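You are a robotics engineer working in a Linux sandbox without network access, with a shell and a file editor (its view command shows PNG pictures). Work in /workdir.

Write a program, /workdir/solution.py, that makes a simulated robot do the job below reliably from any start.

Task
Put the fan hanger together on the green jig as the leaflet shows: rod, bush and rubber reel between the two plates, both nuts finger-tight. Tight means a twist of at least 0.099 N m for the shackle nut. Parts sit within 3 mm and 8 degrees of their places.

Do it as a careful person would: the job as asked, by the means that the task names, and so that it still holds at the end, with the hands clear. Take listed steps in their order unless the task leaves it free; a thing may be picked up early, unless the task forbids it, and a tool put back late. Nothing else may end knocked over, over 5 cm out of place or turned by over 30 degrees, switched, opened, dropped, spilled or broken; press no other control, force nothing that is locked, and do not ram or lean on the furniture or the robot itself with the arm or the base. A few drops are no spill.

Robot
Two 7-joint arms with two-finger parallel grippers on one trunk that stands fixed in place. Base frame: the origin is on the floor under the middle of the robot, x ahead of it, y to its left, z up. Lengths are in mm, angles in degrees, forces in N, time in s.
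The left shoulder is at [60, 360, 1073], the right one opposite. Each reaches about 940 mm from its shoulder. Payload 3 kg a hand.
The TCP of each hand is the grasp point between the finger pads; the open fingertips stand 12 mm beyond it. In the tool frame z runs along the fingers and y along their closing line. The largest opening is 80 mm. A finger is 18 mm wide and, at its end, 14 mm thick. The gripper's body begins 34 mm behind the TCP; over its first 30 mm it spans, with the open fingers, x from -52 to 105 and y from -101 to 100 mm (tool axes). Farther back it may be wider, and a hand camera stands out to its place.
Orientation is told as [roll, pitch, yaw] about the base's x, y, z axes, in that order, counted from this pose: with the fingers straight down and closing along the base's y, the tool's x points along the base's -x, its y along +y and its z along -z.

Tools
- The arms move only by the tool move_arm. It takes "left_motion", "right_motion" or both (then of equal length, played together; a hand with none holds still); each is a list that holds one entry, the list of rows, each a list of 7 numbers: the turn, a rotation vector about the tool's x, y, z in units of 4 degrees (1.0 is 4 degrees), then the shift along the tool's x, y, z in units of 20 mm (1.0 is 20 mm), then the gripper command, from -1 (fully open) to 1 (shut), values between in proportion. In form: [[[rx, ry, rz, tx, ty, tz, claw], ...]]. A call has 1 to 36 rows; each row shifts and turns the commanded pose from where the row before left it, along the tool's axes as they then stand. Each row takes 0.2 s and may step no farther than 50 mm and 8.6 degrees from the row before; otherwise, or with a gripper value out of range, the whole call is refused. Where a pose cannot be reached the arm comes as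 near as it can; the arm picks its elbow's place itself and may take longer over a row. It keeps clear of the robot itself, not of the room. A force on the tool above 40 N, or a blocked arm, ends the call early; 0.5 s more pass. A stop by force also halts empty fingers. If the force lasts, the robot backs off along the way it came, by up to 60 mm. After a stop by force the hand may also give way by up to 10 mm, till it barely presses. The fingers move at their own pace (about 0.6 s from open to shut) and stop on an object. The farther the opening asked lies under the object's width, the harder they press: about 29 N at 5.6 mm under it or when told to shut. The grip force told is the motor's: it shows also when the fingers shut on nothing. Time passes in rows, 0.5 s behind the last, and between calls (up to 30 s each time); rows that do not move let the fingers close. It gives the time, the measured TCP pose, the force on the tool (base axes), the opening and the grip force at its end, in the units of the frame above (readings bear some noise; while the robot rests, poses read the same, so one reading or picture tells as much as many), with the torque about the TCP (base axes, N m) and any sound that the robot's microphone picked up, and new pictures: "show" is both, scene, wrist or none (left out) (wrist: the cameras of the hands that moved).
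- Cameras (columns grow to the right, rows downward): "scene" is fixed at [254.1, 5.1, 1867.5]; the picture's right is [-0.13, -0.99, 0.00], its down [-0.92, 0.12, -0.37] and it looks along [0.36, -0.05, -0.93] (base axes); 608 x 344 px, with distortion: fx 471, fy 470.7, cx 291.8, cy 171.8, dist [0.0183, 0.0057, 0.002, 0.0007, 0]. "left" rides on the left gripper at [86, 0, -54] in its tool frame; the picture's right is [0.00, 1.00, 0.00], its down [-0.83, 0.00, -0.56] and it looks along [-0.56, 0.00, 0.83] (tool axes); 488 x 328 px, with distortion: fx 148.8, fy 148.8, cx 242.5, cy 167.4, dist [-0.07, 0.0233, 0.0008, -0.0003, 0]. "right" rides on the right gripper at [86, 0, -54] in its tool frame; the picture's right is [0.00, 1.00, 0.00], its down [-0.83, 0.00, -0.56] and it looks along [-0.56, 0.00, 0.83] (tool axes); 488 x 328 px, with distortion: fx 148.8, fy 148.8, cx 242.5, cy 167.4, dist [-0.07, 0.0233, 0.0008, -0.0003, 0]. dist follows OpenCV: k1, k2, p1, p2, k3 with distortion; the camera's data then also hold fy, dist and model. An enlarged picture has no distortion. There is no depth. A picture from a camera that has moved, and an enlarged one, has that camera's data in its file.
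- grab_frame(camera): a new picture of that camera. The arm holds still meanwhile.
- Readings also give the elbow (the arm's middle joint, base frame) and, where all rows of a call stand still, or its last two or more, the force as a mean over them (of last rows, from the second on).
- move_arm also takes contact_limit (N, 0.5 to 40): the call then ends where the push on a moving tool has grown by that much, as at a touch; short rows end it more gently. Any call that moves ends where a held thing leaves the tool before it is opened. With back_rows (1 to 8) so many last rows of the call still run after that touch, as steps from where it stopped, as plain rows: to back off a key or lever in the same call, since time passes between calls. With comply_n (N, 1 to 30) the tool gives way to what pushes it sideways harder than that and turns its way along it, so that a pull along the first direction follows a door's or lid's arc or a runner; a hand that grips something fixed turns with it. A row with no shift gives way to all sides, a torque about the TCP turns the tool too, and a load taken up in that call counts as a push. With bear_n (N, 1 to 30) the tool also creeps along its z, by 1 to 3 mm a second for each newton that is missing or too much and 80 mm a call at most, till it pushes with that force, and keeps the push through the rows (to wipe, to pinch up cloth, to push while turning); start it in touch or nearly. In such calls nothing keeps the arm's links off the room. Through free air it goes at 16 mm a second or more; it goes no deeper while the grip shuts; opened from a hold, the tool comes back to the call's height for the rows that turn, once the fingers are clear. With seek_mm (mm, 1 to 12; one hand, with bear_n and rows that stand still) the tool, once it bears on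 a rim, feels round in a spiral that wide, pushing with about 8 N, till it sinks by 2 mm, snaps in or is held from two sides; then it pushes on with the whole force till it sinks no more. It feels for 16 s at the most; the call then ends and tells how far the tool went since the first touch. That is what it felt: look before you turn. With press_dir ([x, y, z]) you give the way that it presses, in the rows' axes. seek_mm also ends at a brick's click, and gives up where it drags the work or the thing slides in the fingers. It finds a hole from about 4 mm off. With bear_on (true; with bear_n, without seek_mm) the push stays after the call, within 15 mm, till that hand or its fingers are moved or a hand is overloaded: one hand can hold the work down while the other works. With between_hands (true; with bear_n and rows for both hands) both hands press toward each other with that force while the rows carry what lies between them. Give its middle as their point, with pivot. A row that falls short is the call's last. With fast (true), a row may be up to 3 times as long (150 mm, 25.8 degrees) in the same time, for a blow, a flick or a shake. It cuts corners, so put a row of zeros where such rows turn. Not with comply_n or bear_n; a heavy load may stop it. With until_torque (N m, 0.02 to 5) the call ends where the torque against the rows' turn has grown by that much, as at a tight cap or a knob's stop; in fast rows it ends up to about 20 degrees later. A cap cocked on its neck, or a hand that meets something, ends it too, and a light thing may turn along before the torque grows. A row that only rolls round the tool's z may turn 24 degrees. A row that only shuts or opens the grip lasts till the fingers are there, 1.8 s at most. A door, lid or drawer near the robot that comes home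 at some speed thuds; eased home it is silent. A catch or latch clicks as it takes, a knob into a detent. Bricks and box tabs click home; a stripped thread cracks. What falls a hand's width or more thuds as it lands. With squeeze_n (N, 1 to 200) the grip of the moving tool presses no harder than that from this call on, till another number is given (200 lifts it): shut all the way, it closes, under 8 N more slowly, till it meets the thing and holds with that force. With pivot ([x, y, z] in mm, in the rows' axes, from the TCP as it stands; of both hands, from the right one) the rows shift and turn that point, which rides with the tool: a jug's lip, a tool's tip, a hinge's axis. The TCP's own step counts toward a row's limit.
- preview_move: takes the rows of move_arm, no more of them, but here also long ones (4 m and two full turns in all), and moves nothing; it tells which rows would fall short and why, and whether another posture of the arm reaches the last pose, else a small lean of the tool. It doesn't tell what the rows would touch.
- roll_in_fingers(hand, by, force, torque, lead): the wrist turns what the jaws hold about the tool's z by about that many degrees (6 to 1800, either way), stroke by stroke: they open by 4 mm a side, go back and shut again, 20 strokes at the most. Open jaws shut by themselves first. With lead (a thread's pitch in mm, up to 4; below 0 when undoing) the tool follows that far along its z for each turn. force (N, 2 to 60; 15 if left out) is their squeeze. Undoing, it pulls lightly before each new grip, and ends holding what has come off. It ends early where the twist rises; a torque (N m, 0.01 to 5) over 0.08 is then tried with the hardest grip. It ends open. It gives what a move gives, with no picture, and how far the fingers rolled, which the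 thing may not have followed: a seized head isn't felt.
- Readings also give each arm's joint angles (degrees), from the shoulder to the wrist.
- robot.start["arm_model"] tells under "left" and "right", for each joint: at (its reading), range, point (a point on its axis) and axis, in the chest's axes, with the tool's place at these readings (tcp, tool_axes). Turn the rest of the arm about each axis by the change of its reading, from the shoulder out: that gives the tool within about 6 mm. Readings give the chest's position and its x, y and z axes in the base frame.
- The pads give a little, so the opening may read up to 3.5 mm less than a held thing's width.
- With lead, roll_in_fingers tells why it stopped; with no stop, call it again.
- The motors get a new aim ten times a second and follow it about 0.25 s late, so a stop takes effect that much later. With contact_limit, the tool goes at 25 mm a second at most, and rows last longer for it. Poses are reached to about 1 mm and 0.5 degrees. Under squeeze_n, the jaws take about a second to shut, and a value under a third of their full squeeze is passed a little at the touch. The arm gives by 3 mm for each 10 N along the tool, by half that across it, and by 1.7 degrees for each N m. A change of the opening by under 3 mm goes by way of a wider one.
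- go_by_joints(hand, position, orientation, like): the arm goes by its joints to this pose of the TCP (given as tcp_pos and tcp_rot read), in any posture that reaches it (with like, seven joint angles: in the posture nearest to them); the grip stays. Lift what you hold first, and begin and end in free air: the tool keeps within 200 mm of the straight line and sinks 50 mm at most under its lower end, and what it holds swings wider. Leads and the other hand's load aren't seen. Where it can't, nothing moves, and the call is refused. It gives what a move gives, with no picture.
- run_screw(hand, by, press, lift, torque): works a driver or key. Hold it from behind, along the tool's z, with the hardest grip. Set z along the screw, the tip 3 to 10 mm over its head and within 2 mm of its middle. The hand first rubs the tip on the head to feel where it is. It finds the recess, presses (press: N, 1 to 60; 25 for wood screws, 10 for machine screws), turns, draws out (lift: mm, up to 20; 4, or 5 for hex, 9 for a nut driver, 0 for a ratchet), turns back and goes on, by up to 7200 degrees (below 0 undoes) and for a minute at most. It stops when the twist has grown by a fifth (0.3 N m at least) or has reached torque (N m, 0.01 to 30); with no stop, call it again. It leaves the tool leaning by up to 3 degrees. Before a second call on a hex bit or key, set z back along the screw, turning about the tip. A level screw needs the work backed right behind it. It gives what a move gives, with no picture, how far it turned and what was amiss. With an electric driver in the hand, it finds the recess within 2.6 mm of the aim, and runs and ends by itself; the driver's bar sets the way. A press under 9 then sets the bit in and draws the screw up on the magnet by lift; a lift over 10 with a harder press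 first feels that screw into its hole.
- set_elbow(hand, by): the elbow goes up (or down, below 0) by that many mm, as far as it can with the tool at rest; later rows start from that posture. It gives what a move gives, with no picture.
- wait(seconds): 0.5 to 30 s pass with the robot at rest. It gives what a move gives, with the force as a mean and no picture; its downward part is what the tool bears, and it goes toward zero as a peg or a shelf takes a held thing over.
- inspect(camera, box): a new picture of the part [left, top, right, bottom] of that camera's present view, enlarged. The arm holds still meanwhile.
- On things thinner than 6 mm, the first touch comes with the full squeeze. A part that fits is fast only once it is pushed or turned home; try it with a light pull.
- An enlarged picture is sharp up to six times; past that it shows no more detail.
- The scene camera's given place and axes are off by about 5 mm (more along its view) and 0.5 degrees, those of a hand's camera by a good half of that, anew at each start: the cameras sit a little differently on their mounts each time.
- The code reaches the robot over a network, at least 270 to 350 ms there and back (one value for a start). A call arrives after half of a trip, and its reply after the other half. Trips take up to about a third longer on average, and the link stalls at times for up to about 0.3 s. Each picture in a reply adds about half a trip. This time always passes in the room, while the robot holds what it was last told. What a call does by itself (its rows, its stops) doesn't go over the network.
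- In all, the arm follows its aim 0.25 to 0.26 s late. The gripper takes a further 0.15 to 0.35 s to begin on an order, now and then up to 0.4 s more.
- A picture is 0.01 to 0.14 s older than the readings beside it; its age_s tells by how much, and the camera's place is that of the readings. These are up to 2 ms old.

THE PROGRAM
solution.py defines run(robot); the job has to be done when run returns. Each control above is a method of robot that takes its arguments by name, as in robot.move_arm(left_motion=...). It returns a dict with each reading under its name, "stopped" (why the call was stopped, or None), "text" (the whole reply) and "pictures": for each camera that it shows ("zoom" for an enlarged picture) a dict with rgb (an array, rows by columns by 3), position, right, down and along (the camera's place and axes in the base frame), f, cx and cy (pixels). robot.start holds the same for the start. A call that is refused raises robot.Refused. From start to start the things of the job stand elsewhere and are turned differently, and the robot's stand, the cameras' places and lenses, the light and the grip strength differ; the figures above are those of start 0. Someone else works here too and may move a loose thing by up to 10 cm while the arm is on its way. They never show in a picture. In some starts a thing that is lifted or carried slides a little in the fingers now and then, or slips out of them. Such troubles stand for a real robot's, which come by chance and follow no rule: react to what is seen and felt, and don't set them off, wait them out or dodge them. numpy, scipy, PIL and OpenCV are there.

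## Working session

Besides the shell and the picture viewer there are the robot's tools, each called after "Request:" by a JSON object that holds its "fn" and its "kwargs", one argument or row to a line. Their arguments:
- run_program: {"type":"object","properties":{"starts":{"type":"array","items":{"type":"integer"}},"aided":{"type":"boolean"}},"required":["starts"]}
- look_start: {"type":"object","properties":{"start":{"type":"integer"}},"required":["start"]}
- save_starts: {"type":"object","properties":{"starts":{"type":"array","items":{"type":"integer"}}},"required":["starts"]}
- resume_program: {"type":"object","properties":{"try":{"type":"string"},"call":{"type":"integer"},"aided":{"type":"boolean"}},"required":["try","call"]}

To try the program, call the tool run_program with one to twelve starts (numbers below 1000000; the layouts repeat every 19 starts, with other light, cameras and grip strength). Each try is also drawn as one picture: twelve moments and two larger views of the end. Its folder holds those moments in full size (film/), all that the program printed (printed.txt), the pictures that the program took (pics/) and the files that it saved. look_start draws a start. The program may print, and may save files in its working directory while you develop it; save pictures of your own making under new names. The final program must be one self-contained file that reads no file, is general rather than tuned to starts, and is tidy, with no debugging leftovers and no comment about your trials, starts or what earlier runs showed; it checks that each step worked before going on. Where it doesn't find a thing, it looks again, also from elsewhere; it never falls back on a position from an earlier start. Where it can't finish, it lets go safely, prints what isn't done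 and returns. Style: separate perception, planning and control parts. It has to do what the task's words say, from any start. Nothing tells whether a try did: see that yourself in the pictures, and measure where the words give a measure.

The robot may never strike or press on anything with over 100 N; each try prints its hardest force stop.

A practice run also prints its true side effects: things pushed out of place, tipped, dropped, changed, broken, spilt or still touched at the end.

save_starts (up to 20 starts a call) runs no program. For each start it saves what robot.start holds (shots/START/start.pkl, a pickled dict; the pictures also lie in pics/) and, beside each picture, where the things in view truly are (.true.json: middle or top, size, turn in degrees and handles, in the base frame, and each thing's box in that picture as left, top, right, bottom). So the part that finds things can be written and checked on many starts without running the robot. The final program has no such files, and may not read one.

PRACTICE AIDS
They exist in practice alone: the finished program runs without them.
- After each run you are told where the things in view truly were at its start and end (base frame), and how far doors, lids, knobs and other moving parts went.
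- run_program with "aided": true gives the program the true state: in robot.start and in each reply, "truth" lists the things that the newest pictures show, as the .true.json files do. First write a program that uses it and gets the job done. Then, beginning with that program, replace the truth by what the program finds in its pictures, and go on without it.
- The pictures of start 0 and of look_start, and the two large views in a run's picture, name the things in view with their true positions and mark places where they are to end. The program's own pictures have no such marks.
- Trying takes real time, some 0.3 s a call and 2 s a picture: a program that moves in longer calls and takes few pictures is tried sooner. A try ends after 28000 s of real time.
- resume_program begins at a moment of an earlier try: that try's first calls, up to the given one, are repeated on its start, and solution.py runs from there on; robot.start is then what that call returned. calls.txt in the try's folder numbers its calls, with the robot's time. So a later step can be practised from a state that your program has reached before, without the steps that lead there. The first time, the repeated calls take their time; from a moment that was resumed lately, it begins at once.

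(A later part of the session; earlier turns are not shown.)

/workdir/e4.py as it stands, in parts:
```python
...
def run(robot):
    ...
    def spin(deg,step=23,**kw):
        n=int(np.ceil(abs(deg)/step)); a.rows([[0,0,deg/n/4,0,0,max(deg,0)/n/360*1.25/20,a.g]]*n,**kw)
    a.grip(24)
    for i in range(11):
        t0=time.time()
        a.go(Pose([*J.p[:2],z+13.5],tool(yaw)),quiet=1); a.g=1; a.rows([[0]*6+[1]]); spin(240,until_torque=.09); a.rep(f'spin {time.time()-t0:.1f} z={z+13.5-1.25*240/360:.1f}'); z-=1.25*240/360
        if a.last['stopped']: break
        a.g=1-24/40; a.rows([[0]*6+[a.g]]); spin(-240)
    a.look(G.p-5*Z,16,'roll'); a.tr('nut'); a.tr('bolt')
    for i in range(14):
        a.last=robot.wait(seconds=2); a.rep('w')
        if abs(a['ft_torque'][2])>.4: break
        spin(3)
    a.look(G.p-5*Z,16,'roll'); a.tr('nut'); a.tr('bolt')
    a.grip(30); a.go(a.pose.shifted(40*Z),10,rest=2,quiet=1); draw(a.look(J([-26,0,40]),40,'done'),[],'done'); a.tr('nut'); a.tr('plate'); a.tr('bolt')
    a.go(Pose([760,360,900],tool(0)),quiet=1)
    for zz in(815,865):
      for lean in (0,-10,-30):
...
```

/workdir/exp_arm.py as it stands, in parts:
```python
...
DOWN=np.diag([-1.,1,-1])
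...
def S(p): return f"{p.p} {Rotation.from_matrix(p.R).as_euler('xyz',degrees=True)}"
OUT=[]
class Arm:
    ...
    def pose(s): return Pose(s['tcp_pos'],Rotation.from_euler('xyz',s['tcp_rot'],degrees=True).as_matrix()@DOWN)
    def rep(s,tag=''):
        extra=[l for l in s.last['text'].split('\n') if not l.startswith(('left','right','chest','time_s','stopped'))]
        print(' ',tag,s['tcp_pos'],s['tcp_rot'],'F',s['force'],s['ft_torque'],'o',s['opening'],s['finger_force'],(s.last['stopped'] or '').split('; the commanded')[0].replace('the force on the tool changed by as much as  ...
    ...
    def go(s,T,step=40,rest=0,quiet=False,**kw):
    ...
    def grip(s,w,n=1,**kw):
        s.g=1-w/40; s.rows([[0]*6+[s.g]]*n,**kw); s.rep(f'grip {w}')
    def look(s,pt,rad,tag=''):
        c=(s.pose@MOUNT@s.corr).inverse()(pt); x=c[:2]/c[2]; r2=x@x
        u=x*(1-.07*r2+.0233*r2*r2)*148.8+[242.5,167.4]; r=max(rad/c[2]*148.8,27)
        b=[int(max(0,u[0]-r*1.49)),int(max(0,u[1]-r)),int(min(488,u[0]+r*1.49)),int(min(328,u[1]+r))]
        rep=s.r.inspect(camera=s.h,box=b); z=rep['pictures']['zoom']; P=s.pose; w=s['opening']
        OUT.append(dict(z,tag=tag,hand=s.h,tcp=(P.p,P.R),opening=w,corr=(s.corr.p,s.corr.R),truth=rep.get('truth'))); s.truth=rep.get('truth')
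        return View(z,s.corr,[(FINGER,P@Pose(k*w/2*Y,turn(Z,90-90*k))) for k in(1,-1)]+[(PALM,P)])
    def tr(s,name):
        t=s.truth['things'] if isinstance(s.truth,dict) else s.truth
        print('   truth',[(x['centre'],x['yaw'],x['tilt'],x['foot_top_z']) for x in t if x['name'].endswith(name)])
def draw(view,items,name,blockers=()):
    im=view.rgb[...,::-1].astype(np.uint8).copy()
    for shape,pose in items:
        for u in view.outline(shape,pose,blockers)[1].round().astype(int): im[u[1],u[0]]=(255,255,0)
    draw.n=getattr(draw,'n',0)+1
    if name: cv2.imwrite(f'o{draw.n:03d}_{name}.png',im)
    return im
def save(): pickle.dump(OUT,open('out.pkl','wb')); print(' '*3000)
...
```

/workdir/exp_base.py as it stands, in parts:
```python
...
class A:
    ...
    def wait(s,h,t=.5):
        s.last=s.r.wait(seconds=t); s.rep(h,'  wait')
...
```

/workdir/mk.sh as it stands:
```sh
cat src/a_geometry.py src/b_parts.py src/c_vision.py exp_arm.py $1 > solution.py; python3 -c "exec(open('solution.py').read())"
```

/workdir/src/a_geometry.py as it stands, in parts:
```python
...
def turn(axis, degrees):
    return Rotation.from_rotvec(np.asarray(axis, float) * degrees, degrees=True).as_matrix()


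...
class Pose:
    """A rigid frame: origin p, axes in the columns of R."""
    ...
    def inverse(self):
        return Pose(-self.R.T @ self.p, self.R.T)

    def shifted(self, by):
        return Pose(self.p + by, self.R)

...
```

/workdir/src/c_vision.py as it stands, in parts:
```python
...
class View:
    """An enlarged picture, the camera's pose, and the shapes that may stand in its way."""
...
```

```bash
cd /workdir; R=runs/010_start0; cat $R/printed.txt | grep -v "grip [1-9]" | sed 's/  */ /g; s/\.0\([],)]\)/\1/g;' | cut -c1-330 | tail -n +10
```

```text
 go [739.62 147.52 855.8 ] [739.3, 147.4, 861.8] [0.4, 0.1, 59.9] F [0.2, 0.6, 0.7] [0.01, 0.02, 0.01] o 12.5 28.9 stopped in row 7 (left hand): TOUCH 329.4 
 err [-0.36 -0.13 -5. ]
nut held: was [ 0.94 -0.16 -14.8 ] [-0.31 0.01 -0.09] is [ 0.86 -0.31 -14.94] [-0.08 -0.13 -0.03] [0.82]
 truth [([650, 192, 804], 98, 0, [800, 809]), ([740, 148, 852], 150, 0, [847, 856])]
 spin 10.2 z=859.5 [739.6, 148.2, 859.4] [0, 0.2, 179.9] F [-1.2, 0, 1.3] [-0.05, 0.01, -0.01] o 12.5 29.1 336.9 
 spin 10.1 z=858.7 [740.3, 147.7, 858.2] [0.1, -0.1, 179.3] F [-0.2, 0.3, -0.6] [0.04, 0.01, 0.01] o 12.5 28.8 346.8 
 spin 9.7 z=857.9 [740, 148, 858.2] [0, -0.2, 178.9] F [-0.4, -2.6, 0.7] [-0.1, 0.02, -0.01] o 12.3 28.9 356.9 
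 spin 10.9 z=857.0 [740.3, 148.1, 856.3] [-0.1, 0, 179] F [0, 0.2, 2.7] [0.06, -0.02, 0.01] o 12.3 29.1 367.1 
 spin 10.1 z=856.2 [740, 147.6, 856.3] [-0.5, 0.2, 179.2] F [0.1, 2.2, 1.2] [0.09, -0.02, 0.03] o 13.0 29.2 377.4 
 spin 11.5 z=855.4 [740.3, 148.4, 854.9] [0, 0, 179.1] F [-2.1, -2.5, -0.1] [-0.02, 0.11, 0.04] o 12.6 29.2 387.2 
 spin 10.1 z=854.5 [739.6, 148.5, 854.6] [0.5, 0.2, 179.4] F [-0.4, -2.3, -0.2] [-0.13, -0.04, 0.01] o 12.4 29.0 397.4 
 spin 12.1 z=853.7 [740.3, 148.1, 853.8] [-0.1, -0.5, 179.1] F [-2.6, -2.2, 0.1] [-0.05, 0.11, 0] o 12.7 29.1 407.2 
 spin 10.6 z=852.9 [740.1, 147.8, 852.5] [0.2, 0, 179.5] F [-0.9, -0.1, 2.3] [-0.04, 0, -0.04] o 12.2 29.0 417.6 
 spin 8.7 z=852.0 [739.8, 147.9, 853] [-0.1, -0.2, 14.5] F [0.3, -2.2, -0.8] [-0.01, -0.02, 0.11] o 12.5 29.2 stopped in row 4 (left hand): the torque grew by the amount asked 426.1 
 truth [([650, 192, 804], 98, 0, [800, 809]), ([740, 148, 844], 105, 0, [840, 849])]
 truth [([740, 148, 830], -98, 0, [807, 852]), ([740, 200, 830], -30, 0, [807, 852])]
 w [739.8, 147.8, 853.1] [0, -0.2, 14.3] F [0.6, -0.3, -1.1] [0.01, -0.01, -0.01] o 12.5 29.0 429.5 
 w [739.8, 147.8, 853] [0, -0.2, 11.6] F [-0.9, -0.3, 0.4] [-0.02, 0.02, -0.02] o 12.5 29.2 433.3 
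 w [739.8, 147.8, 853] [-0.1, -0.2, 8.4] F [-0.4, -0.1, -0.3] [-0.01, -0.01, 0] o 12.5 29.0 437.1 
 w [739.8, 147.9, 853] [-0.1, -0.2, 5.3] F [-0.9, 0.5, 0.7] [-0.04, -0.02, 0.01] o 12.5 29.0 440.9 
 w [739.8, 147.9, 853] [-0.1, -0.3, 2.6] F [0.9, -0.1, 0] [-0.03, 0.01, -0.04] o 12.5 29.1 444.7 
 w [739.8, 147.9, 853] [-0.1, -0.3, -0.6] F [0.6, 0.3, 0.7] [0.01, -0.04, 0.03] o 12.5 29.2 448.5 
 w [739.8, 147.9, 853] [-0.1, -0.3, -3.7] F [-1, 0.7, 0.7] [-0.01, 0, 0.01] o 12.5 28.9 452.3 
 w [739.8, 148, 853] [-0.1, -0.3, -6.4] F [-0.2, -0.1, -0.2] [0.01, -0.01, 0.02] o 12.5 28.8 456.2 
 w [739.7, 148, 853] [-0.1, -0.3, -9.3] F [0, 0.3, -0.3] [-0.02, 0.01, 0.02] o 12.5 29.3 460.0 
 w [739.7, 148, 853] [0.2, -0.3, -12.5] F [-0.6, -0.4, -0.5] [0.01, 0.01, 0.01] o 12.5 28.3 463.9 
 w [739.7, 148, 853] [0.2, -0.3, -15.6] F [0.3, 0.1, -0.2] [-0.03, -0.01, 0.04] o 12.5 28.9 467.7 
 w [739.7, 148.1, 853] [0.1, -0.3, -18.6] F [-0.4, 0.3, 0.6] [0, 0, 0.01] o 12.5 28.9 471.7 
 w [739.7, 148.1, 853] [0.1, -0.3, -21.5] F [-0.6, -1.4, -0.5] [0, -0.03, 0.01] o 12.5 28.7 475.5 
 w [739.7, 148.1, 853] [0.1, -0.3, -24.4] F [0.5, 0.2, 0] [-0.02, -0.02, 0.05] o 12.5 29.1 479.3 
 truth [([650, 192, 804], 98, 0, [800, 809]), ([740, 148, 844], 64, 0, [840, 849])]
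 truth [([740, 148, 830], -100, 0, [808, 852]), ([740, 200, 830], -31, 0, [807, 852])]
 truth [([650, 192, 804], 98, 0, [800, 809]), ([740, 148, 844], 64, 0, [840, 849])]
 truth [([740, 174, 838], -91, 0, [837, 840]), ([740, 174, 814], -91, 0, [813, 816])]
 truth [([740, 148, 830], -100, 0, [808, 852]), ([740, 200, 830], -31, 0, [807, 852])]
815 0 725 871 left hand would fall short: row 6 (row 6: the arm is stretched; short by 5.0 mm and 0.0 degrees; no clear posture reaches the last pose from here; it does with the tool turned by [21, -21, 0] degrees about the base axes)
815 -10 725 904 left hand would fall short: row 6 (row 6: the arm is stretched; short by 5.0 mm and 0.0 degrees; no clear posture reaches the last pose from here; it does with the tool turned by [0, -30, 0] degrees about the base axes)
815 -30 725 954 left hand would fall short: row 6 (row 6: the arm is stretched; short by 5.0 mm and 1.0 degrees; no clear posture reaches the last pose from here)
865 0 725 873 left hand would fall short: row 6 (row 6: the arm is stretched; short by 3.0 mm and 0.0 degrees; no clear posture reaches the last pose from here; it does with the tool turned by [21, -21, 0] degrees about the base axes)
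865 -10 725 907 left hand would fall short: row 6 (row 6: the arm is stretched; short by 4.0 mm and 0.0 degrees; no clear posture reaches the last pose from here; it does with the tool turned by [0, -30, 0] degrees about the base axes)
865 -30 725 961 left hand would fall short: row 6 (row 6: the arm is stretched; short by 5.0 mm and 1.0 degrees; no clear posture reaches the last pose from here)
 go [840. 360. 900.] [839.4, 360.5, 901.8] [0.3, -0.1, 0.1] F [-0.4, -0.4, 0.7] [0.01, 0.01, 0.02] o 30.5 0.0 501.2 
[6.5, 55.5, -11.3, 58.5, 9.8, 66.7, -3.7]
 go [850. 360. 900.] [849.6, 360.8, 899.9] [-0.2, -0.1, 0.1] F [0.5, -0.3, 0.1] [0.03, 0.03, -0.01] o 30.5 0.0 502.6 
[5.4, 59.3, -10.8, 51.9, 10.1, 69.5, -3.6]
 go [855. 360. 900.] [854.7, 359.5, 899.6] [-0.2, -0.1, 0.1] F [-0.1, 0, -0.8] [0, 0.02, -0.03] o 30.5 0.0 504.0 
[5.1, 61.5, -10.6, 47.8, 10.1, 71.3, -3.2]
 go [860. 360. 900.] [859.7, 359.8, 900.3] [0.3, 0.3, 0.1] F [-1.1, -0.2, -0.1] [-0.04, -0.01, -0.01] o 30.5 0.1 505.4 
[4.5, 65.1, -10.7, 41.1, 9.7, 74.8, -2.5]
 go [864. 360. 900.] [864.4, 360, 899.7] [-0.2, 0, -0.2] F [0, 0.7, 0.2] [0, 0.01, 0.01] o 30.5 0.1 506.8 
[3.6, 68.1, -10.2, 35.7, 9.9, 76.7, -2.7]
 
```

```bash
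cd /workdir; python3 - <<'EOF'
s=open('e4.py').read()
i=s.index("    for i in range(14):"); 
s=s[:i]+'''    print(a.last['text'])
    for q in (.08,.1,.12,.14,.16,.18,.2,.24,.28,.32,.4,.5):
        a.last=robot.wait(seconds=.5); a.rep('w')
        spin(30,step=3,until_torque=q); a.rep(f'q {q}')
        if q in(.16,.28,.5): a.look(G.p-5*Z,16,'roll'); a.tr('nut'); a.tr('bolt')
    a.grip(30); a.go(a.pose.shifted(40*Z),10,rest=2,quiet=1); draw(a.look(J([-26,0,40]),40,'done'),[],'done'); a.tr('nut'); a.tr('plate'); a.tr('bolt')
    save()
'''
open('e5.py','w').write(s)
EOF
sh mk.sh e5.py
```

```text
(no output)
```

Request:
{"fn": "resume_program", "kwargs": {
  "try": "008_start0",
  "call": 188,
  "aided": true
}}

```text
start 0: the program ran to its end; ended at 476 s after 98 calls; force stops 0; side effects: none; picture: runs/011_start0/film.png
truly, at the start (base frame, mm): white down rod middle [600.0, 36.0, 826.0], turned -82.0 degrees; shackle bolt middle [676.0, 225.0, 822.0], turned -107.0 degrees; shackle plate middle [697.0, 352.0, 817.0], turned -52.0 degrees; shackle bolt middle [579.0, 390.0, 822.0], turned -8.0 degrees; shackle plate middle [662.0, 324.0, 817.0], turned -52.0 degrees; brass reel bush middle [675.0, -104.0, 810.0], turned -116.0 degrees; rubber hanger reel middle [799.0, -133.0, 810.0], turned -105.0 degrees; shackle nut middle [650.0, 192.0, 804.0], turned 98.0 degrees; shackle nut middle [599.0, 214.0, 804.0], turned 83.0 degrees; wooden rod rest middle [600.0, 36.0, 812.0], turned -82.0 degrees; wooden parts board middle [696.0, 351.0, 808.0], turned -52.0 degrees
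truly, at the end (base frame, mm): white down rod middle [740.0, 46.0, 826.0], turned -90.0 degrees; shackle bolt middle [740.0, 148.0, 830.0], turned -99.0 degrees; shackle plate middle [740.0, 175.0, 838.0], turned -90.0 degrees; shackle bolt middle [740.0, 200.0, 830.0], turned -30.0 degrees; shackle plate middle [741.0, 173.0, 814.0], turned -91.0 degrees; brass reel bush middle [588.0, -149.0, 810.0], turned -116.0 degrees; rubber hanger reel middle [799.0, -133.0, 810.0], turned -105.0 degrees; shackle nut middle [650.0, 192.0, 804.0], turned 98.0 degrees; shackle nut middle [740.0, 148.0, 844.0], turned 26.0 degrees; spent capacitor middle [905.0, 80.0, 827.0], turned -130.0 degrees; wooden rod rest middle [600.0, 36.0, 812.0], turned -83.0 degrees; wooden parts board middle [696.0, 351.0, 808.0], turned -52.0 degrees; spent capacitor middle [955.0, 60.0, 827.0], turned 160.0 degrees; spent capacitor middle [1000.0, 70.0, 827.0], turned 90.0 degrees; beige motor cover middle [953.0, 325.0, 817.0], turned 90.0 degrees; slot wedge bag middle [1027.0, 185.0, 836.0]
```

```bash
cd /workdir; R=runs/011_start0; cat $R/printed.txt | grep -v "grip [1-9]" | grep -vE "^(left|right|chest)" | sed 's/  */ /g; s/\.0\([],)]\)/\1/g; s/(left hand): the torque grew by the amount asked/TQ/' | cut -c1-230 | tail -n +21
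cat > e6.py <<'EOF'
def rough_jig(pictures):
    xs,ys=np.meshgrid(np.arange(400,1000,2.),np.arange(-500,500,2.),indexing='ij'); G=np.dstack([xs,ys,0*xs+808]); r=[]
    for z in pictures.values():
        v=View(z,Pose()); q=v.camera.inverse()(G.reshape(-1,3))
        uv=cv2.projectPoints(q,np.zeros(3),np.zeros(3),np.array([[z['f'],0,z['cx']],[0,z['fy'],z['cy']],[0,0,1]]),z['dist'])[0].reshape(*G.shape[:2],2).astype(np.float32)
        im=cv2.remap(v.rgb,uv,None,1)
        m=((im[...,1]>1.12*im[...,0])&(im[...,1]>1.12*im[...,2])&(im[...,1]>40)).astype(np.uint8)
        n,l,st,ce=cv2.connectedComponentsWithStats(m)
        if n<2: continue
        k=1+st[1:,4].argmax(); (cx,cy),(a,b),an=cv2.minAreaRect(G[l==k][:,:2].astype(np.float32))
        if max(a,b)>260: r.append((cx,cy+58))
    return Pose([*np.median(r,0),800],turn(Z,-90))
def zoom(a,b,tag):
    rep=a.r.inspect(camera=a.h,box=b); z=rep['pictures']['zoom']; P=a.pose
    OUT.append(dict(z,tag=tag,hand=a.h,tcp=(P.p,P.R),opening=a['opening'],truth=rep.get('truth')))
def run(robot):
    t0=time.time(); a=Arm(robot,'left'); b=Arm(robot,'right'); J=rough_jig(robot.start['pictures']); print(S(J))
    b.go(Pose([400,-300,1100],DOWN),quiet=1)
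    for h,ys in((a,(230,110,-10)),(b,(-110,-210,-290))):
        for k,dy in enumerate(ys):
            for dx in ((-150,-60) if k%2==0 else (-60,-150)):
                h.go(Pose([max(J.p[0]+dx,440),J.p[1]+dy,1040],DOWN),rest=1,quiet=1)
                zoom(h,[110,35,375,215],'wide')
                if dx==-60:
                    zoom(h,[180,45,305,130],'near'); zoom(h,[180,110,305,195],'near')
        if h is a: a.go(Pose([400,380,1100],DOWN),quiet=1)
    print(time.time()-t0,t0); save()
EOF
sh mk.sh e6.py
```

```text
 spin 15.0 z=854.0 [740.1, 147.8, 854] [-0.4, 0, 179.1] F [0.1, 0.3, -1] [0.01, 0, 0.03] o 12.0 28.8 409.1 
 spin 17.2 z=853.1 [739.8, 147.8, 853.6] [-0.2, -0.1, 179.4] F [-2.9, -1.3, 1.9] [-0.05, 0.09, 0.01] o 12.3 28.9 419.2 
 spin 9.0 z=852.3 [740.4, 147.9, 852.5] [0, 0.1, 12.2] F [1.1, 0.8, 0.6] [0.01, -0.02, 0.08] o 12.6 29.1 stopped in row 4 TQ 427.8 
 truth [([650, 192, 804], 98, 0, [800, 809]), ([740, 148, 844], 102, 1, [840, 849])]
 truth [([740, 148, 830], -97, 1, [807, 852]), ([740, 200, 830], -30, 0, [807, 852])]
time_s: 427.8
stopped in row 4 TQ; the commanded pose is now the measured one
 w [740.4, 147.9, 852.5] [0, 0, 12.2] F [-0.7, 0, 0.1] [0.06, 0.02, -0.02] o 12.6 28.8 429.5 
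 q 0.08 [740.4, 147.9, 852.5] [0, 0, 11.3] F [0.3, 0.7, -0.2] [0.02, -0.04, 0.01] o 12.6 29.1 stopped in row 2 TQ 430.7 
 w [740.4, 147.9, 852.5] [0, 0, 11.3] F [-0.1, 0.8, -0.5] [-0.01, 0.01, -0.02] o 12.6 29.7 432.0 
 q 0.1 [740.4, 147.9, 852.5] [-0.1, 0, 6] F [-0.8, -0.6, 0.1] [-0.02, 0.01, -0.04] o 12.6 28.9 stopped in row 3 TQ 433.4 
 w [740.4, 147.9, 852.5] [-0.1, 0, 6.1] F [-1.2, -0.7, -0.6] [-0.02, -0.01, -0.02] o 12.6 28.7 434.7 
 q 0.12 [740.3, 147.9, 852.5] [-0.2, 0, -2.1] F [0.5, 0.3, -0.7] [0.01, 0.03, -0.07] o 12.6 28.6 stopped in row 4 TQ 436.6 
 w [740.3, 147.9, 852.5] [-0.2, 0.1, -2] F [0, 0.2, 0.5] [0, -0.05, -0.03] o 12.6 28.7 437.9 
 q 0.14 [740.3, 147.9, 852.4] [-0.2, 0.1, -9.1] F [-0.4, 0.2, -0.6] [0.02, 0.02, -0.07] o 12.6 29.1 stopped in row 3 TQ 439.6 
 w [740.3, 147.9, 852.4] [-0.2, 0.1, -9] F [-0.9, 0.5, 1.2] [0.02, 0.04, -0.01] o 12.6 29.0 440.9 
 q 0.16 [740.3, 148, 852.4] [-0.2, 0.1, -16.8] F [-0.5, 0.6, 0.7] [0, 0.02, -0.06] o 12.6 28.8 stopped in row 4 TQ 442.8 
 truth [([650, 192, 804], 98, 0, [800, 809]), ([740, 148, 844], 73, 1, [840, 849])]
 truth [([740, 148, 830], -97, 0, [808, 852]), ([740, 200, 830], -30, 0, [807, 852])]
 w [740.3, 148, 852.4] [-0.2, 0.1, -16.7] F [0.1, 0.4, 0.3] [0.01, -0.01, -0.04] o 12.6 28.8 444.5 
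 q 0.18 [740.3, 148, 852.4] [-0.3, 0.1, -24.6] F [0.1, 0.2, -0.1] [-0.03, 0.01, -0.02] o 12.6 29.0 stopped in row 4 TQ 446.4 
 w [740.3, 148, 852.4] [-0.3, 0.1, -24.5] F [0.5, 0.1, -0.1] [0, 0, -0.02] o 12.6 29.0 447.7 
 q 0.2 [740.3, 148, 852.4] [-0.3, 0.1, -30] F [-0.5, -0.3, -0.4] [-0.01, 0.01, 0.04] o 12.6 28.8 stopped in row 3 TQ 449.2 
 w [740.3, 148, 852.4] [-0.3, 0.1, -30] F [-0.5, -0.1, 0.4] [0.02, -0.01, -0.02] o 12.6 29.3 450.5 
 q 0.24 [740.3, 147.9, 852.3] [-0.4, 0.1, -41.8] F [0.1, 0.5, 0.6] [-0.01, 0.01, -0.07] o 12.6 28.7 stopped in row 6 TQ 453.2 
 w [740.3, 147.9, 852.3] [-0.4, 0.1, -41.7] F [0.3, -0.5, 0.4] [-0.01, -0.03, -0.01] o 12.6 28.9 454.5 
 q 0.28 [740.4, 148.1, 852.3] [-0.5, 0.1, -52.2] F [-0.8, -0.6, 0.5] [-0.01, 0.03, 0.06] o 12.6 29.1 stopped in row 5 TQ 457.0 
 truth [([650, 192, 804], 98, 0, [800, 809]), ([740, 148, 844], 40, 1, [839, 849])]
 truth [([740, 148, 830], -98, 0, [808, 852]), ([740, 200, 830], -30, 0, [807, 852])]
 w [740.4, 148.1, 852.3] [-0.5, 0.1, -52.2] F [-0.3, -0.4, -0.1] [-0.03, 0, 0.02] o 12.6 28.9 458.8 
 q 0.32 [740.1, 148, 852.4] [-0.4, -0.2, -81.9] F [0.5, 0.1, -0.2] [0.03, 0.01, 0.15] o 13.9 28.9 462.8 
 w [740.1, 147.9, 852.3] [-0.4, -0.1, -82] F [-0.7, 0.3, 0.2] [0.04, 0.02, 0.1] o 13.9 29.5 464.1 
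 q 0.4 [740, 147.9, 852.4] [-0.3, -0.4, -112.2] F [0.2, -0.9, 0.9] [0.02, 0.01, -0.06] o 13.0 28.9 466.9 
 w [740, 147.9, 852.4] [-0.3, -0.4, -112.1] F [0.4, -0.4, 0.1] [0.01, -0.01, -0.05] o 13.0 28.1 468.2 
 q 0.5 [740.5, 148, 852.4] [-0.2, -0.4, -142] F [-0.1, 0.5, 0.2] [0.04, 0.01, 0.17] o 13.8 29.0 471.8 
 truth [([650, 192, 804], 98, 0, [800, 809]), ([740, 148, 844], 26, 1, [839, 849])]
 truth [([740, 148, 830], -99, 0, [808, 852]), ([740, 200, 830], -30, 0, [807, 852])]
 truth [([650, 192, 804], 98, 0, [800, 809]), ([740, 148, 844], 26, 1, [840, 849])]
 truth [([740, 175, 838], -90, 1, [836, 840]), ([741, 173, 814], -91, 0, [813, 816])]
 truth [([740, 148, 830], -99, 0, [808, 852]), ([740, 200, 830], -30, 0, [807, 852])]
 
```

Request:
{"fn": "run_program", "kwargs": {
  "starts": [4,5,7,9,15,3],
  "aided": true
}}

```text
start 4: the program ran to its end; ended at 44 s after 38 calls; force stops 0; side effects: none; picture: runs/012_start4/film.png
truly, at the start (base frame, mm): white down rod middle [651.0, -181.0, 826.0], turned -88.0 degrees; shackle bolt middle [872.0, 59.0, 822.0], turned -25.0 degrees; shackle plate middle [745.0, 175.0, 817.0], turned -122.0 degrees; shackle bolt middle [710.0, -73.0, 822.0], turned 5.0 degrees; shackle plate middle [707.0, 198.0, 817.0], turned -122.0 degrees; brass reel bush middle [812.0, -279.0, 810.0], turned 142.0 degrees; rubber hanger reel middle [714.0, -268.0, 810.0], turned -71.0 degrees; shackle nut middle [714.0, 46.0, 804.0], turned 110.0 degrees; shackle nut middle [636.0, -38.0, 804.0], turned -145.0 degrees; wooden rod rest middle [651.0, -181.0, 812.0], turned -88.0 degrees; wooden parts board middle [744.0, 175.0, 808.0], turned -122.0 degrees
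truly, at the end (base frame, mm): white down rod middle [651.0, -181.0, 826.0], turned -88.0 degrees; shackle bolt middle [872.0, 59.0, 822.0], turned -25.0 degrees; shackle plate middle [745.0, 175.0, 817.0], turned -122.0 degrees; shackle bolt middle [710.0, -73.0, 822.0], turned 5.0 degrees; shackle plate middle [707.0, 198.0, 817.0], turned -122.0 degrees; brass reel bush middle [812.0, -279.0, 810.0], turned 142.0 degrees; rubber hanger reel middle [714.0, -268.0, 810.0], turned -71.0 degrees; shackle nut middle [714.0, 46.0, 804.0], turned 110.0 degrees; shackle nut middle [636.0, -38.0, 804.0], turned -145.0 degrees; wooden rod rest middle [651.0, -181.0, 812.0], turned -88.0 degrees; burnt stator middle [995.0, -265.0, 919.0], turned 90.0 degrees; scorched rotor ring middle [995.0, -265.0, 865.0], turned 110.0 degrees; hanger leaflet middle [858.0, -614.0, 933.0], turned -104.0 degrees; scorched rotor ring middle [995.0, -265.0, 839.0], turned 100.0 degrees; scorched rotor ring middle [995.0, -265.0, 813.0], turned 90.0 degrees; spent capacitor middle [955.0, -120.0, 827.0], turned -130.0 degrees

start 5: the program ran to its end; ended at 38 s after 38 calls; force stops 0; side effects: none; picture: runs/012_start5/film.png
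truly, at the start (base frame, mm): white down rod middle [672.0, -53.0, 826.0], turned -77.0 degrees; shackle bolt middle [830.0, 3.0, 822.0], turned -165.0 degrees; shackle plate middle [760.0, 253.0, 817.0], turned -78.0 degrees; shackle bolt middle [795.0, 12.0, 827.0], turned -29.0 degrees; shackle plate middle [716.0, 244.0, 817.0], turned -78.0 degrees; brass reel bush middle [738.0, -103.0, 810.0], turned -32.0 degrees; rubber hanger reel middle [817.0, -206.0, 810.0], turned -97.0 degrees; shackle nut middle [730.0, 111.0, 804.0], turned 102.0 degrees; shackle nut middle [652.0, 86.0, 804.0], turned 69.0 degrees; wooden parts board middle [759.0, 253.0, 808.0], turned -78.0 degrees; wooden rod rest middle [672.0, -53.0, 812.0], turned -77.0 degrees
truly, at the end (base frame, mm): white down rod middle [672.0, -53.0, 826.0], turned -77.0 degrees; shackle bolt middle [830.0, 3.0, 822.0], turned -165.0 degrees; shackle plate middle [760.0, 253.0, 817.0], turned -78.0 degrees; shackle bolt middle [795.0, 12.0, 827.0], turned -29.0 degrees; shackle plate middle [716.0, 244.0, 817.0], turned -78.0 degrees; brass reel bush middle [738.0, -103.0, 810.0], turned -32.0 degrees; rubber hanger reel middle [817.0, -206.0, 810.0], turned -97.0 degrees; shackle nut middle [730.0, 111.0, 804.0], turned 102.0 degrees; shackle nut middle [652.0, 86.0, 804.0], turned 69.0 degrees; wooden rod rest middle [672.0, -53.0, 812.0], turned -77.0 degrees; burnt stator middle [995.0, -165.0, 919.0], turned 90.0 degrees; scorched rotor ring middle [995.0, -165.0, 865.0], turned 110.0 degrees; hanger leaflet middle [858.0, -515.0, 933.0], turned -104.0 degrees; scorched rotor ring middle [995.0, -165.0, 839.0], turned 100.0 degrees; scorched rotor ring middle [995.0, -165.0, 813.0], turned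 90.0 degrees; spent capacitor middle [955.0, -20.0, 827.0], turned -130.0 degrees

start 7: the program ran to its end; ended at 39 s after 38 calls; force stops 0; side effects: none; picture: runs/012_start7/film.png
truly, at the start (base frame, mm): white down rod middle [543.0, -162.0, 826.0], turned -85.0 degrees; shackle bolt middle [623.0, 52.0, 805.0], turned 79.0 degrees; shackle plate middle [712.0, 237.0, 817.0], turned -73.0 degrees; shackle bolt middle [600.0, 285.0, 822.0], turned -4.0 degrees; shackle plate middle [669.0, 223.0, 817.0], turned -73.0 degrees; brass reel bush middle [628.0, -217.0, 810.0], turned -73.0 degrees; rubber hanger reel middle [752.0, -240.0, 810.0], turned 142.0 degrees; shackle nut middle [595.0, 97.0, 804.0], turned -65.0 degrees; shackle nut middle [546.0, 34.0, 804.0], turned -130.0 degrees; wooden rod rest middle [543.0, -162.0, 812.0], turned -85.0 degrees; hanger leaflet middle [758.0, -564.0, 933.0], turned -104.0 degrees; burnt stator middle [895.0, -215.0, 919.0], turned 90.0 degrees; wooden parts board middle [710.0, 236.0, 808.0], turned -73.0 degrees; scorched rotor ring middle [895.0, -215.0, 865.0], turned 110.0 degrees; scorched rotor ring middle [895.0, -215.0, 839.0], turned 100.0 degrees; scorched rotor ring middle [895.0, -215.0, 813.0], turned 90.0 degrees
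truly, at the end (base frame, mm): white down rod middle [543.0, -162.0, 826.0], turned -85.0 degrees; shackle bolt middle [623.0, 52.0, 805.0], turned 79.0 degrees; shackle plate middle [712.0, 237.0, 817.0], turned -73.0 degrees; shackle bolt middle [600.0, 285.0, 822.0], turned -4.0 degrees; shackle plate middle [669.0, 223.0, 817.0], turned -73.0 degrees; brass reel bush middle [628.0, -217.0, 810.0], turned -73.0 degrees; rubber hanger reel middle [752.0, -240.0, 810.0], turned 142.0 degrees; shackle nut middle [595.0, 97.0, 804.0], turned -65.0 degrees; shackle nut middle [546.0, 34.0, 804.0], turned -130.0 degrees; wooden rod rest middle [543.0, -162.0, 812.0], turned -85.0 degrees; burnt stator middle [895.0, -215.0, 919.0], turned 90.0 degrees; scorched rotor ring middle [895.0, -215.0, 865.0], turned 110.0 degrees; hanger leaflet middle [758.0, -564.0, 933.0], turned -104.0 degrees; scorched rotor ring middle [895.0, -215.0, 839.0], turned 100.0 degrees; scorched rotor ring middle [895.0, -215.0, 813.0], turned 90.0 degrees; spent capacitor middle [855.0, -70.0, 827.0], turned -130.0 degrees

start 9: the program ran to its end; ended at 37 s after 38 calls; force stops 0; side effects: none; picture: runs/012_start9/film.png
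truly, at the start (base frame, mm): white down rod middle [529.0, -151.0, 826.0], turned -92.0 degrees; shackle bolt middle [710.0, 13.0, 822.0], turned 165.0 degrees; shackle plate middle [641.0, 252.0, 817.0], turned -94.0 degrees; shackle bolt middle [580.0, -44.0, 822.0], turned -68.0 degrees; shackle plate middle [596.0, 255.0, 817.0], turned -94.0 degrees; brass reel bush middle [473.0, -276.0, 810.0], turned -95.0 degrees; rubber hanger reel middle [624.0, -279.0, 810.0], turned -108.0 degrees; shackle nut middle [490.0, 78.0, 804.0], turned 68.0 degrees; shackle nut middle [561.0, 73.0, 804.0], turned 12.0 degrees; wooden rod rest middle [529.0, -151.0, 812.0], turned -92.0 degrees; burnt stator middle [845.0, -215.0, 919.0], turned 90.0 degrees; scorched rotor ring middle [845.0, -215.0, 865.0], turned 110.0 degrees; scorched rotor ring middle [845.0, -215.0, 839.0], turned 100.0 degrees; hanger leaflet middle [710.0, -565.0, 933.0], turned -103.0 degrees; wooden parts board middle [639.0, 252.0, 808.0], turned -94.0 degrees; scorched rotor ring middle [845.0, -215.0, 813.0], turned 90.0 degrees
truly, at the end (base frame, mm): white down rod middle [529.0, -151.0, 826.0], turned -92.0 degrees; shackle bolt middle [710.0, 13.0, 822.0], turned 165.0 degrees; shackle plate middle [641.0, 252.0, 817.0], turned -94.0 degrees; shackle bolt middle [580.0, -44.0, 822.0], turned -68.0 degrees; shackle plate middle [596.0, 255.0, 817.0], turned -94.0 degrees; brass reel bush middle [473.0, -276.0, 810.0], turned -95.0 degrees; rubber hanger reel middle [624.0, -279.0, 810.0], turned -108.0 degrees; shackle nut middle [490.0, 78.0, 804.0], turned 68.0 degrees; shackle nut middle [561.0, 73.0, 804.0], turned 12.0 degrees; wooden rod rest middle [529.0, -151.0, 812.0],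 turned -92.0 degrees; burnt stator middle [845.0, -215.0, 919.0], turned 90.0 degrees; scorched rotor ring middle [845.0, -215.0, 865.0], turned 110.0 degrees; hanger leaflet middle [710.0, -565.0, 933.0], turned -103.0 degrees; scorched rotor ring middle [845.0, -215.0, 839.0], turned 100.0 degrees; scorched rotor ring middle [845.0, -215.0, 813.0], turned 90.0 degrees; spent capacitor middle [805.0, -70.0, 827.0], turned -130.0 degrees

start 15: the program ran to its end; ended at 38 s after 38 calls; force stops 0; side effects: none; picture: runs/012_start15/film.png
truly, at the start (base frame, mm): white down rod middle [558.0, -46.0, 826.0], turned -80.0 degrees; shackle bolt middle [565.0, 113.0, 822.0], turned 169.0 degrees; shackle plate middle [653.0, 249.0, 817.0], turned -94.0 degrees; shackle bolt middle [710.0, 103.0, 822.0], turned 38.0 degrees; shackle plate middle [609.0, 252.0, 817.0], turned -94.0 degrees; brass reel bush middle [629.0, -263.0, 810.0], turned 2.0 degrees; rubber hanger reel middle [696.0, -228.0, 810.0], turned -140.0 degrees; shackle nut middle [499.0, 58.0, 804.0], turned 1.0 degrees; shackle nut middle [474.0, 0.0, 804.0], turned 126.0 degrees; burnt stator middle [845.0, -165.0, 919.0], turned 90.0 degrees; wooden parts board middle [652.0, 249.0, 808.0], turned -94.0 degrees; wooden rod rest middle [558.0, -46.0, 812.0], turned -80.0 degrees; scorched rotor ring middle [845.0, -165.0, 865.0], turned 110.0 degrees; scorched rotor ring middle [845.0, -165.0, 839.0], turned 100.0 degrees; spent capacitor middle [805.0, -20.0, 827.0], turned -130.0 degrees; scorched rotor ring middle [845.0, -165.0, 813.0], turned 90.0 degrees
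truly, at the end (base frame, mm): white down rod middle [558.0, -46.0, 826.0], turned -80.0 degrees; shackle bolt middle [565.0, 113.0, 822.0], turned 169.0 degrees; shackle plate middle [653.0, 249.0, 817.0], turned -94.0 degrees; shackle bolt middle [710.0, 103.0, 822.0], turned 38.0 degrees; shackle plate middle [609.0, 252.0, 817.0], turned -94.0 degrees; brass reel bush middle [629.0, -263.0, 810.0], turned 2.0 degrees; rubber hanger reel middle [696.0, -228.0, 810.0], turned -140.0 degrees; shackle nut middle [499.0, 58.0, 804.0], turned 1.0 degrees; shackle nut middle [474.0, 0.0, 804.0], turned 126.0 degrees; wooden rod rest middle [558.0, -46.0, 812.0], turned -80.0 degrees; burnt stator middle [845.0, -165.0, 919.0], turned 90.0 degrees; scorched rotor ring middle [845.0, -165.0, 865.0], turned 110.0 degrees; hanger leaflet middle [708.0, -515.0, 933.0], turned -104.0 degrees; scorched rotor ring middle [845.0, -165.0, 839.0], turned 100.0 degrees; scorched rotor ring middle [845.0, -165.0, 813.0], turned 90.0 degrees; spent capacitor middle [805.0, -20.0, 827.0], turned -130.0 degrees

start 3: the program ran to its end; ended at 36 s after 38 calls; force stops 0; side effects: none; picture: runs/012_start3/film.png
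truly, at the start (base frame, mm): white down rod middle [518.0, -54.0, 826.0], turned -112.0 degrees; shackle bolt middle [468.0, 283.0, 822.0], turned 126.0 degrees; shackle plate middle [621.0, 234.0, 817.0], turned -75.0 degrees; shackle bolt middle [745.0, 7.0, 822.0], turned 103.0 degrees; shackle plate middle [578.0, 223.0, 817.0], turned -75.0 degrees; brass reel bush middle [684.0, -233.0, 810.0], turned -120.0 degrees; rubber hanger reel middle [620.0, -222.0, 810.0], turned -116.0 degrees; shackle nut middle [525.0, 138.0, 804.0], turned 89.0 degrees; shackle nut middle [483.0, 113.0, 804.0], turned -173.0 degrees; wooden parts board middle [620.0, 234.0, 808.0], turned -75.0 degrees; burnt stator middle [845.0, -165.0, 919.0], turned 90.0 degrees; scorched rotor ring middle [845.0, -165.0, 865.0], turned 110.0 degrees; scorched rotor ring middle [845.0, -165.0, 839.0], turned 100.0 degrees; wooden rod rest middle [518.0, -54.0, 812.0], turned -112.0 degrees; scorched rotor ring middle [845.0, -165.0, 813.0], turned 90.0 degrees; spent capacitor middle [805.0, -20.0, 827.0], turned -130.0 degrees
truly, at the end (base frame, mm): white down rod middle [518.0, -54.0, 826.0], turned -112.0 degrees; shackle bolt middle [468.0, 283.0, 822.0], turned 126.0 degrees; shackle plate middle [621.0, 234.0, 817.0], turned -75.0 degrees; shackle bolt middle [745.0, 7.0, 822.0], turned 103.0 degrees; shackle plate middle [578.0, 223.0, 817.0], turned -75.0 degrees; brass reel bush middle [684.0, -233.0, 810.0], turned -120.0 degrees; rubber hanger reel middle [620.0, -222.0, 810.0], turned -116.0 degrees; shackle nut middle [525.0, 138.0, 804.0], turned 89.0 degrees; shackle nut middle [483.0, 113.0, 804.0], turned -173.0 degrees; wooden rod rest middle [518.0, -54.0,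 812.0], turned -112.0 degrees; burnt stator middle [845.0, -165.0, 919.0], turned 90.0 degrees; scorched rotor ring middle [845.0, -165.0, 865.0], turned 110.0 degrees; hanger leaflet middle [708.0, -514.0, 933.0], turned -104.0 degrees; scorched rotor ring middle [845.0, -165.0, 839.0], turned 100.0 degrees; scorched rotor ring middle [845.0, -165.0, 813.0], turned 90.0 degrees; spent capacitor middle [805.0, -20.0, 827.0], turned -130.0 degrees
```

```bash
cd /workdir; for d in runs/01[2-9]*; do echo $d; head -2 $d/printed.txt; done
```

```text
runs/012_start15
[641.  45. 800.] [  0.   0. -90.]
46.42415809631348 1797957166.9877076
runs/012_start3
[639.65  50.02 800.  ] [  0.   0. -90.]
47.30735898017883 1797957164.1316578
runs/012_start4
[789.45 -46.98 800.  ] [  0.   0. -90.]
53.80423378944397 1797957162.692228
runs/012_start5
[784.14  51.   800.  ] [  0.   0. -90.]
46.9412043094635 1797957163.7709146
runs/012_start7
[687.17   4.   800.  ] [  0.   0. -90.]
45.518059730529785 1797957193.5402122
runs/012_start9
[642.21  -3.98 800.  ] [  0.   0. -90.]
44.71154022216797 1797957192.9962947
```

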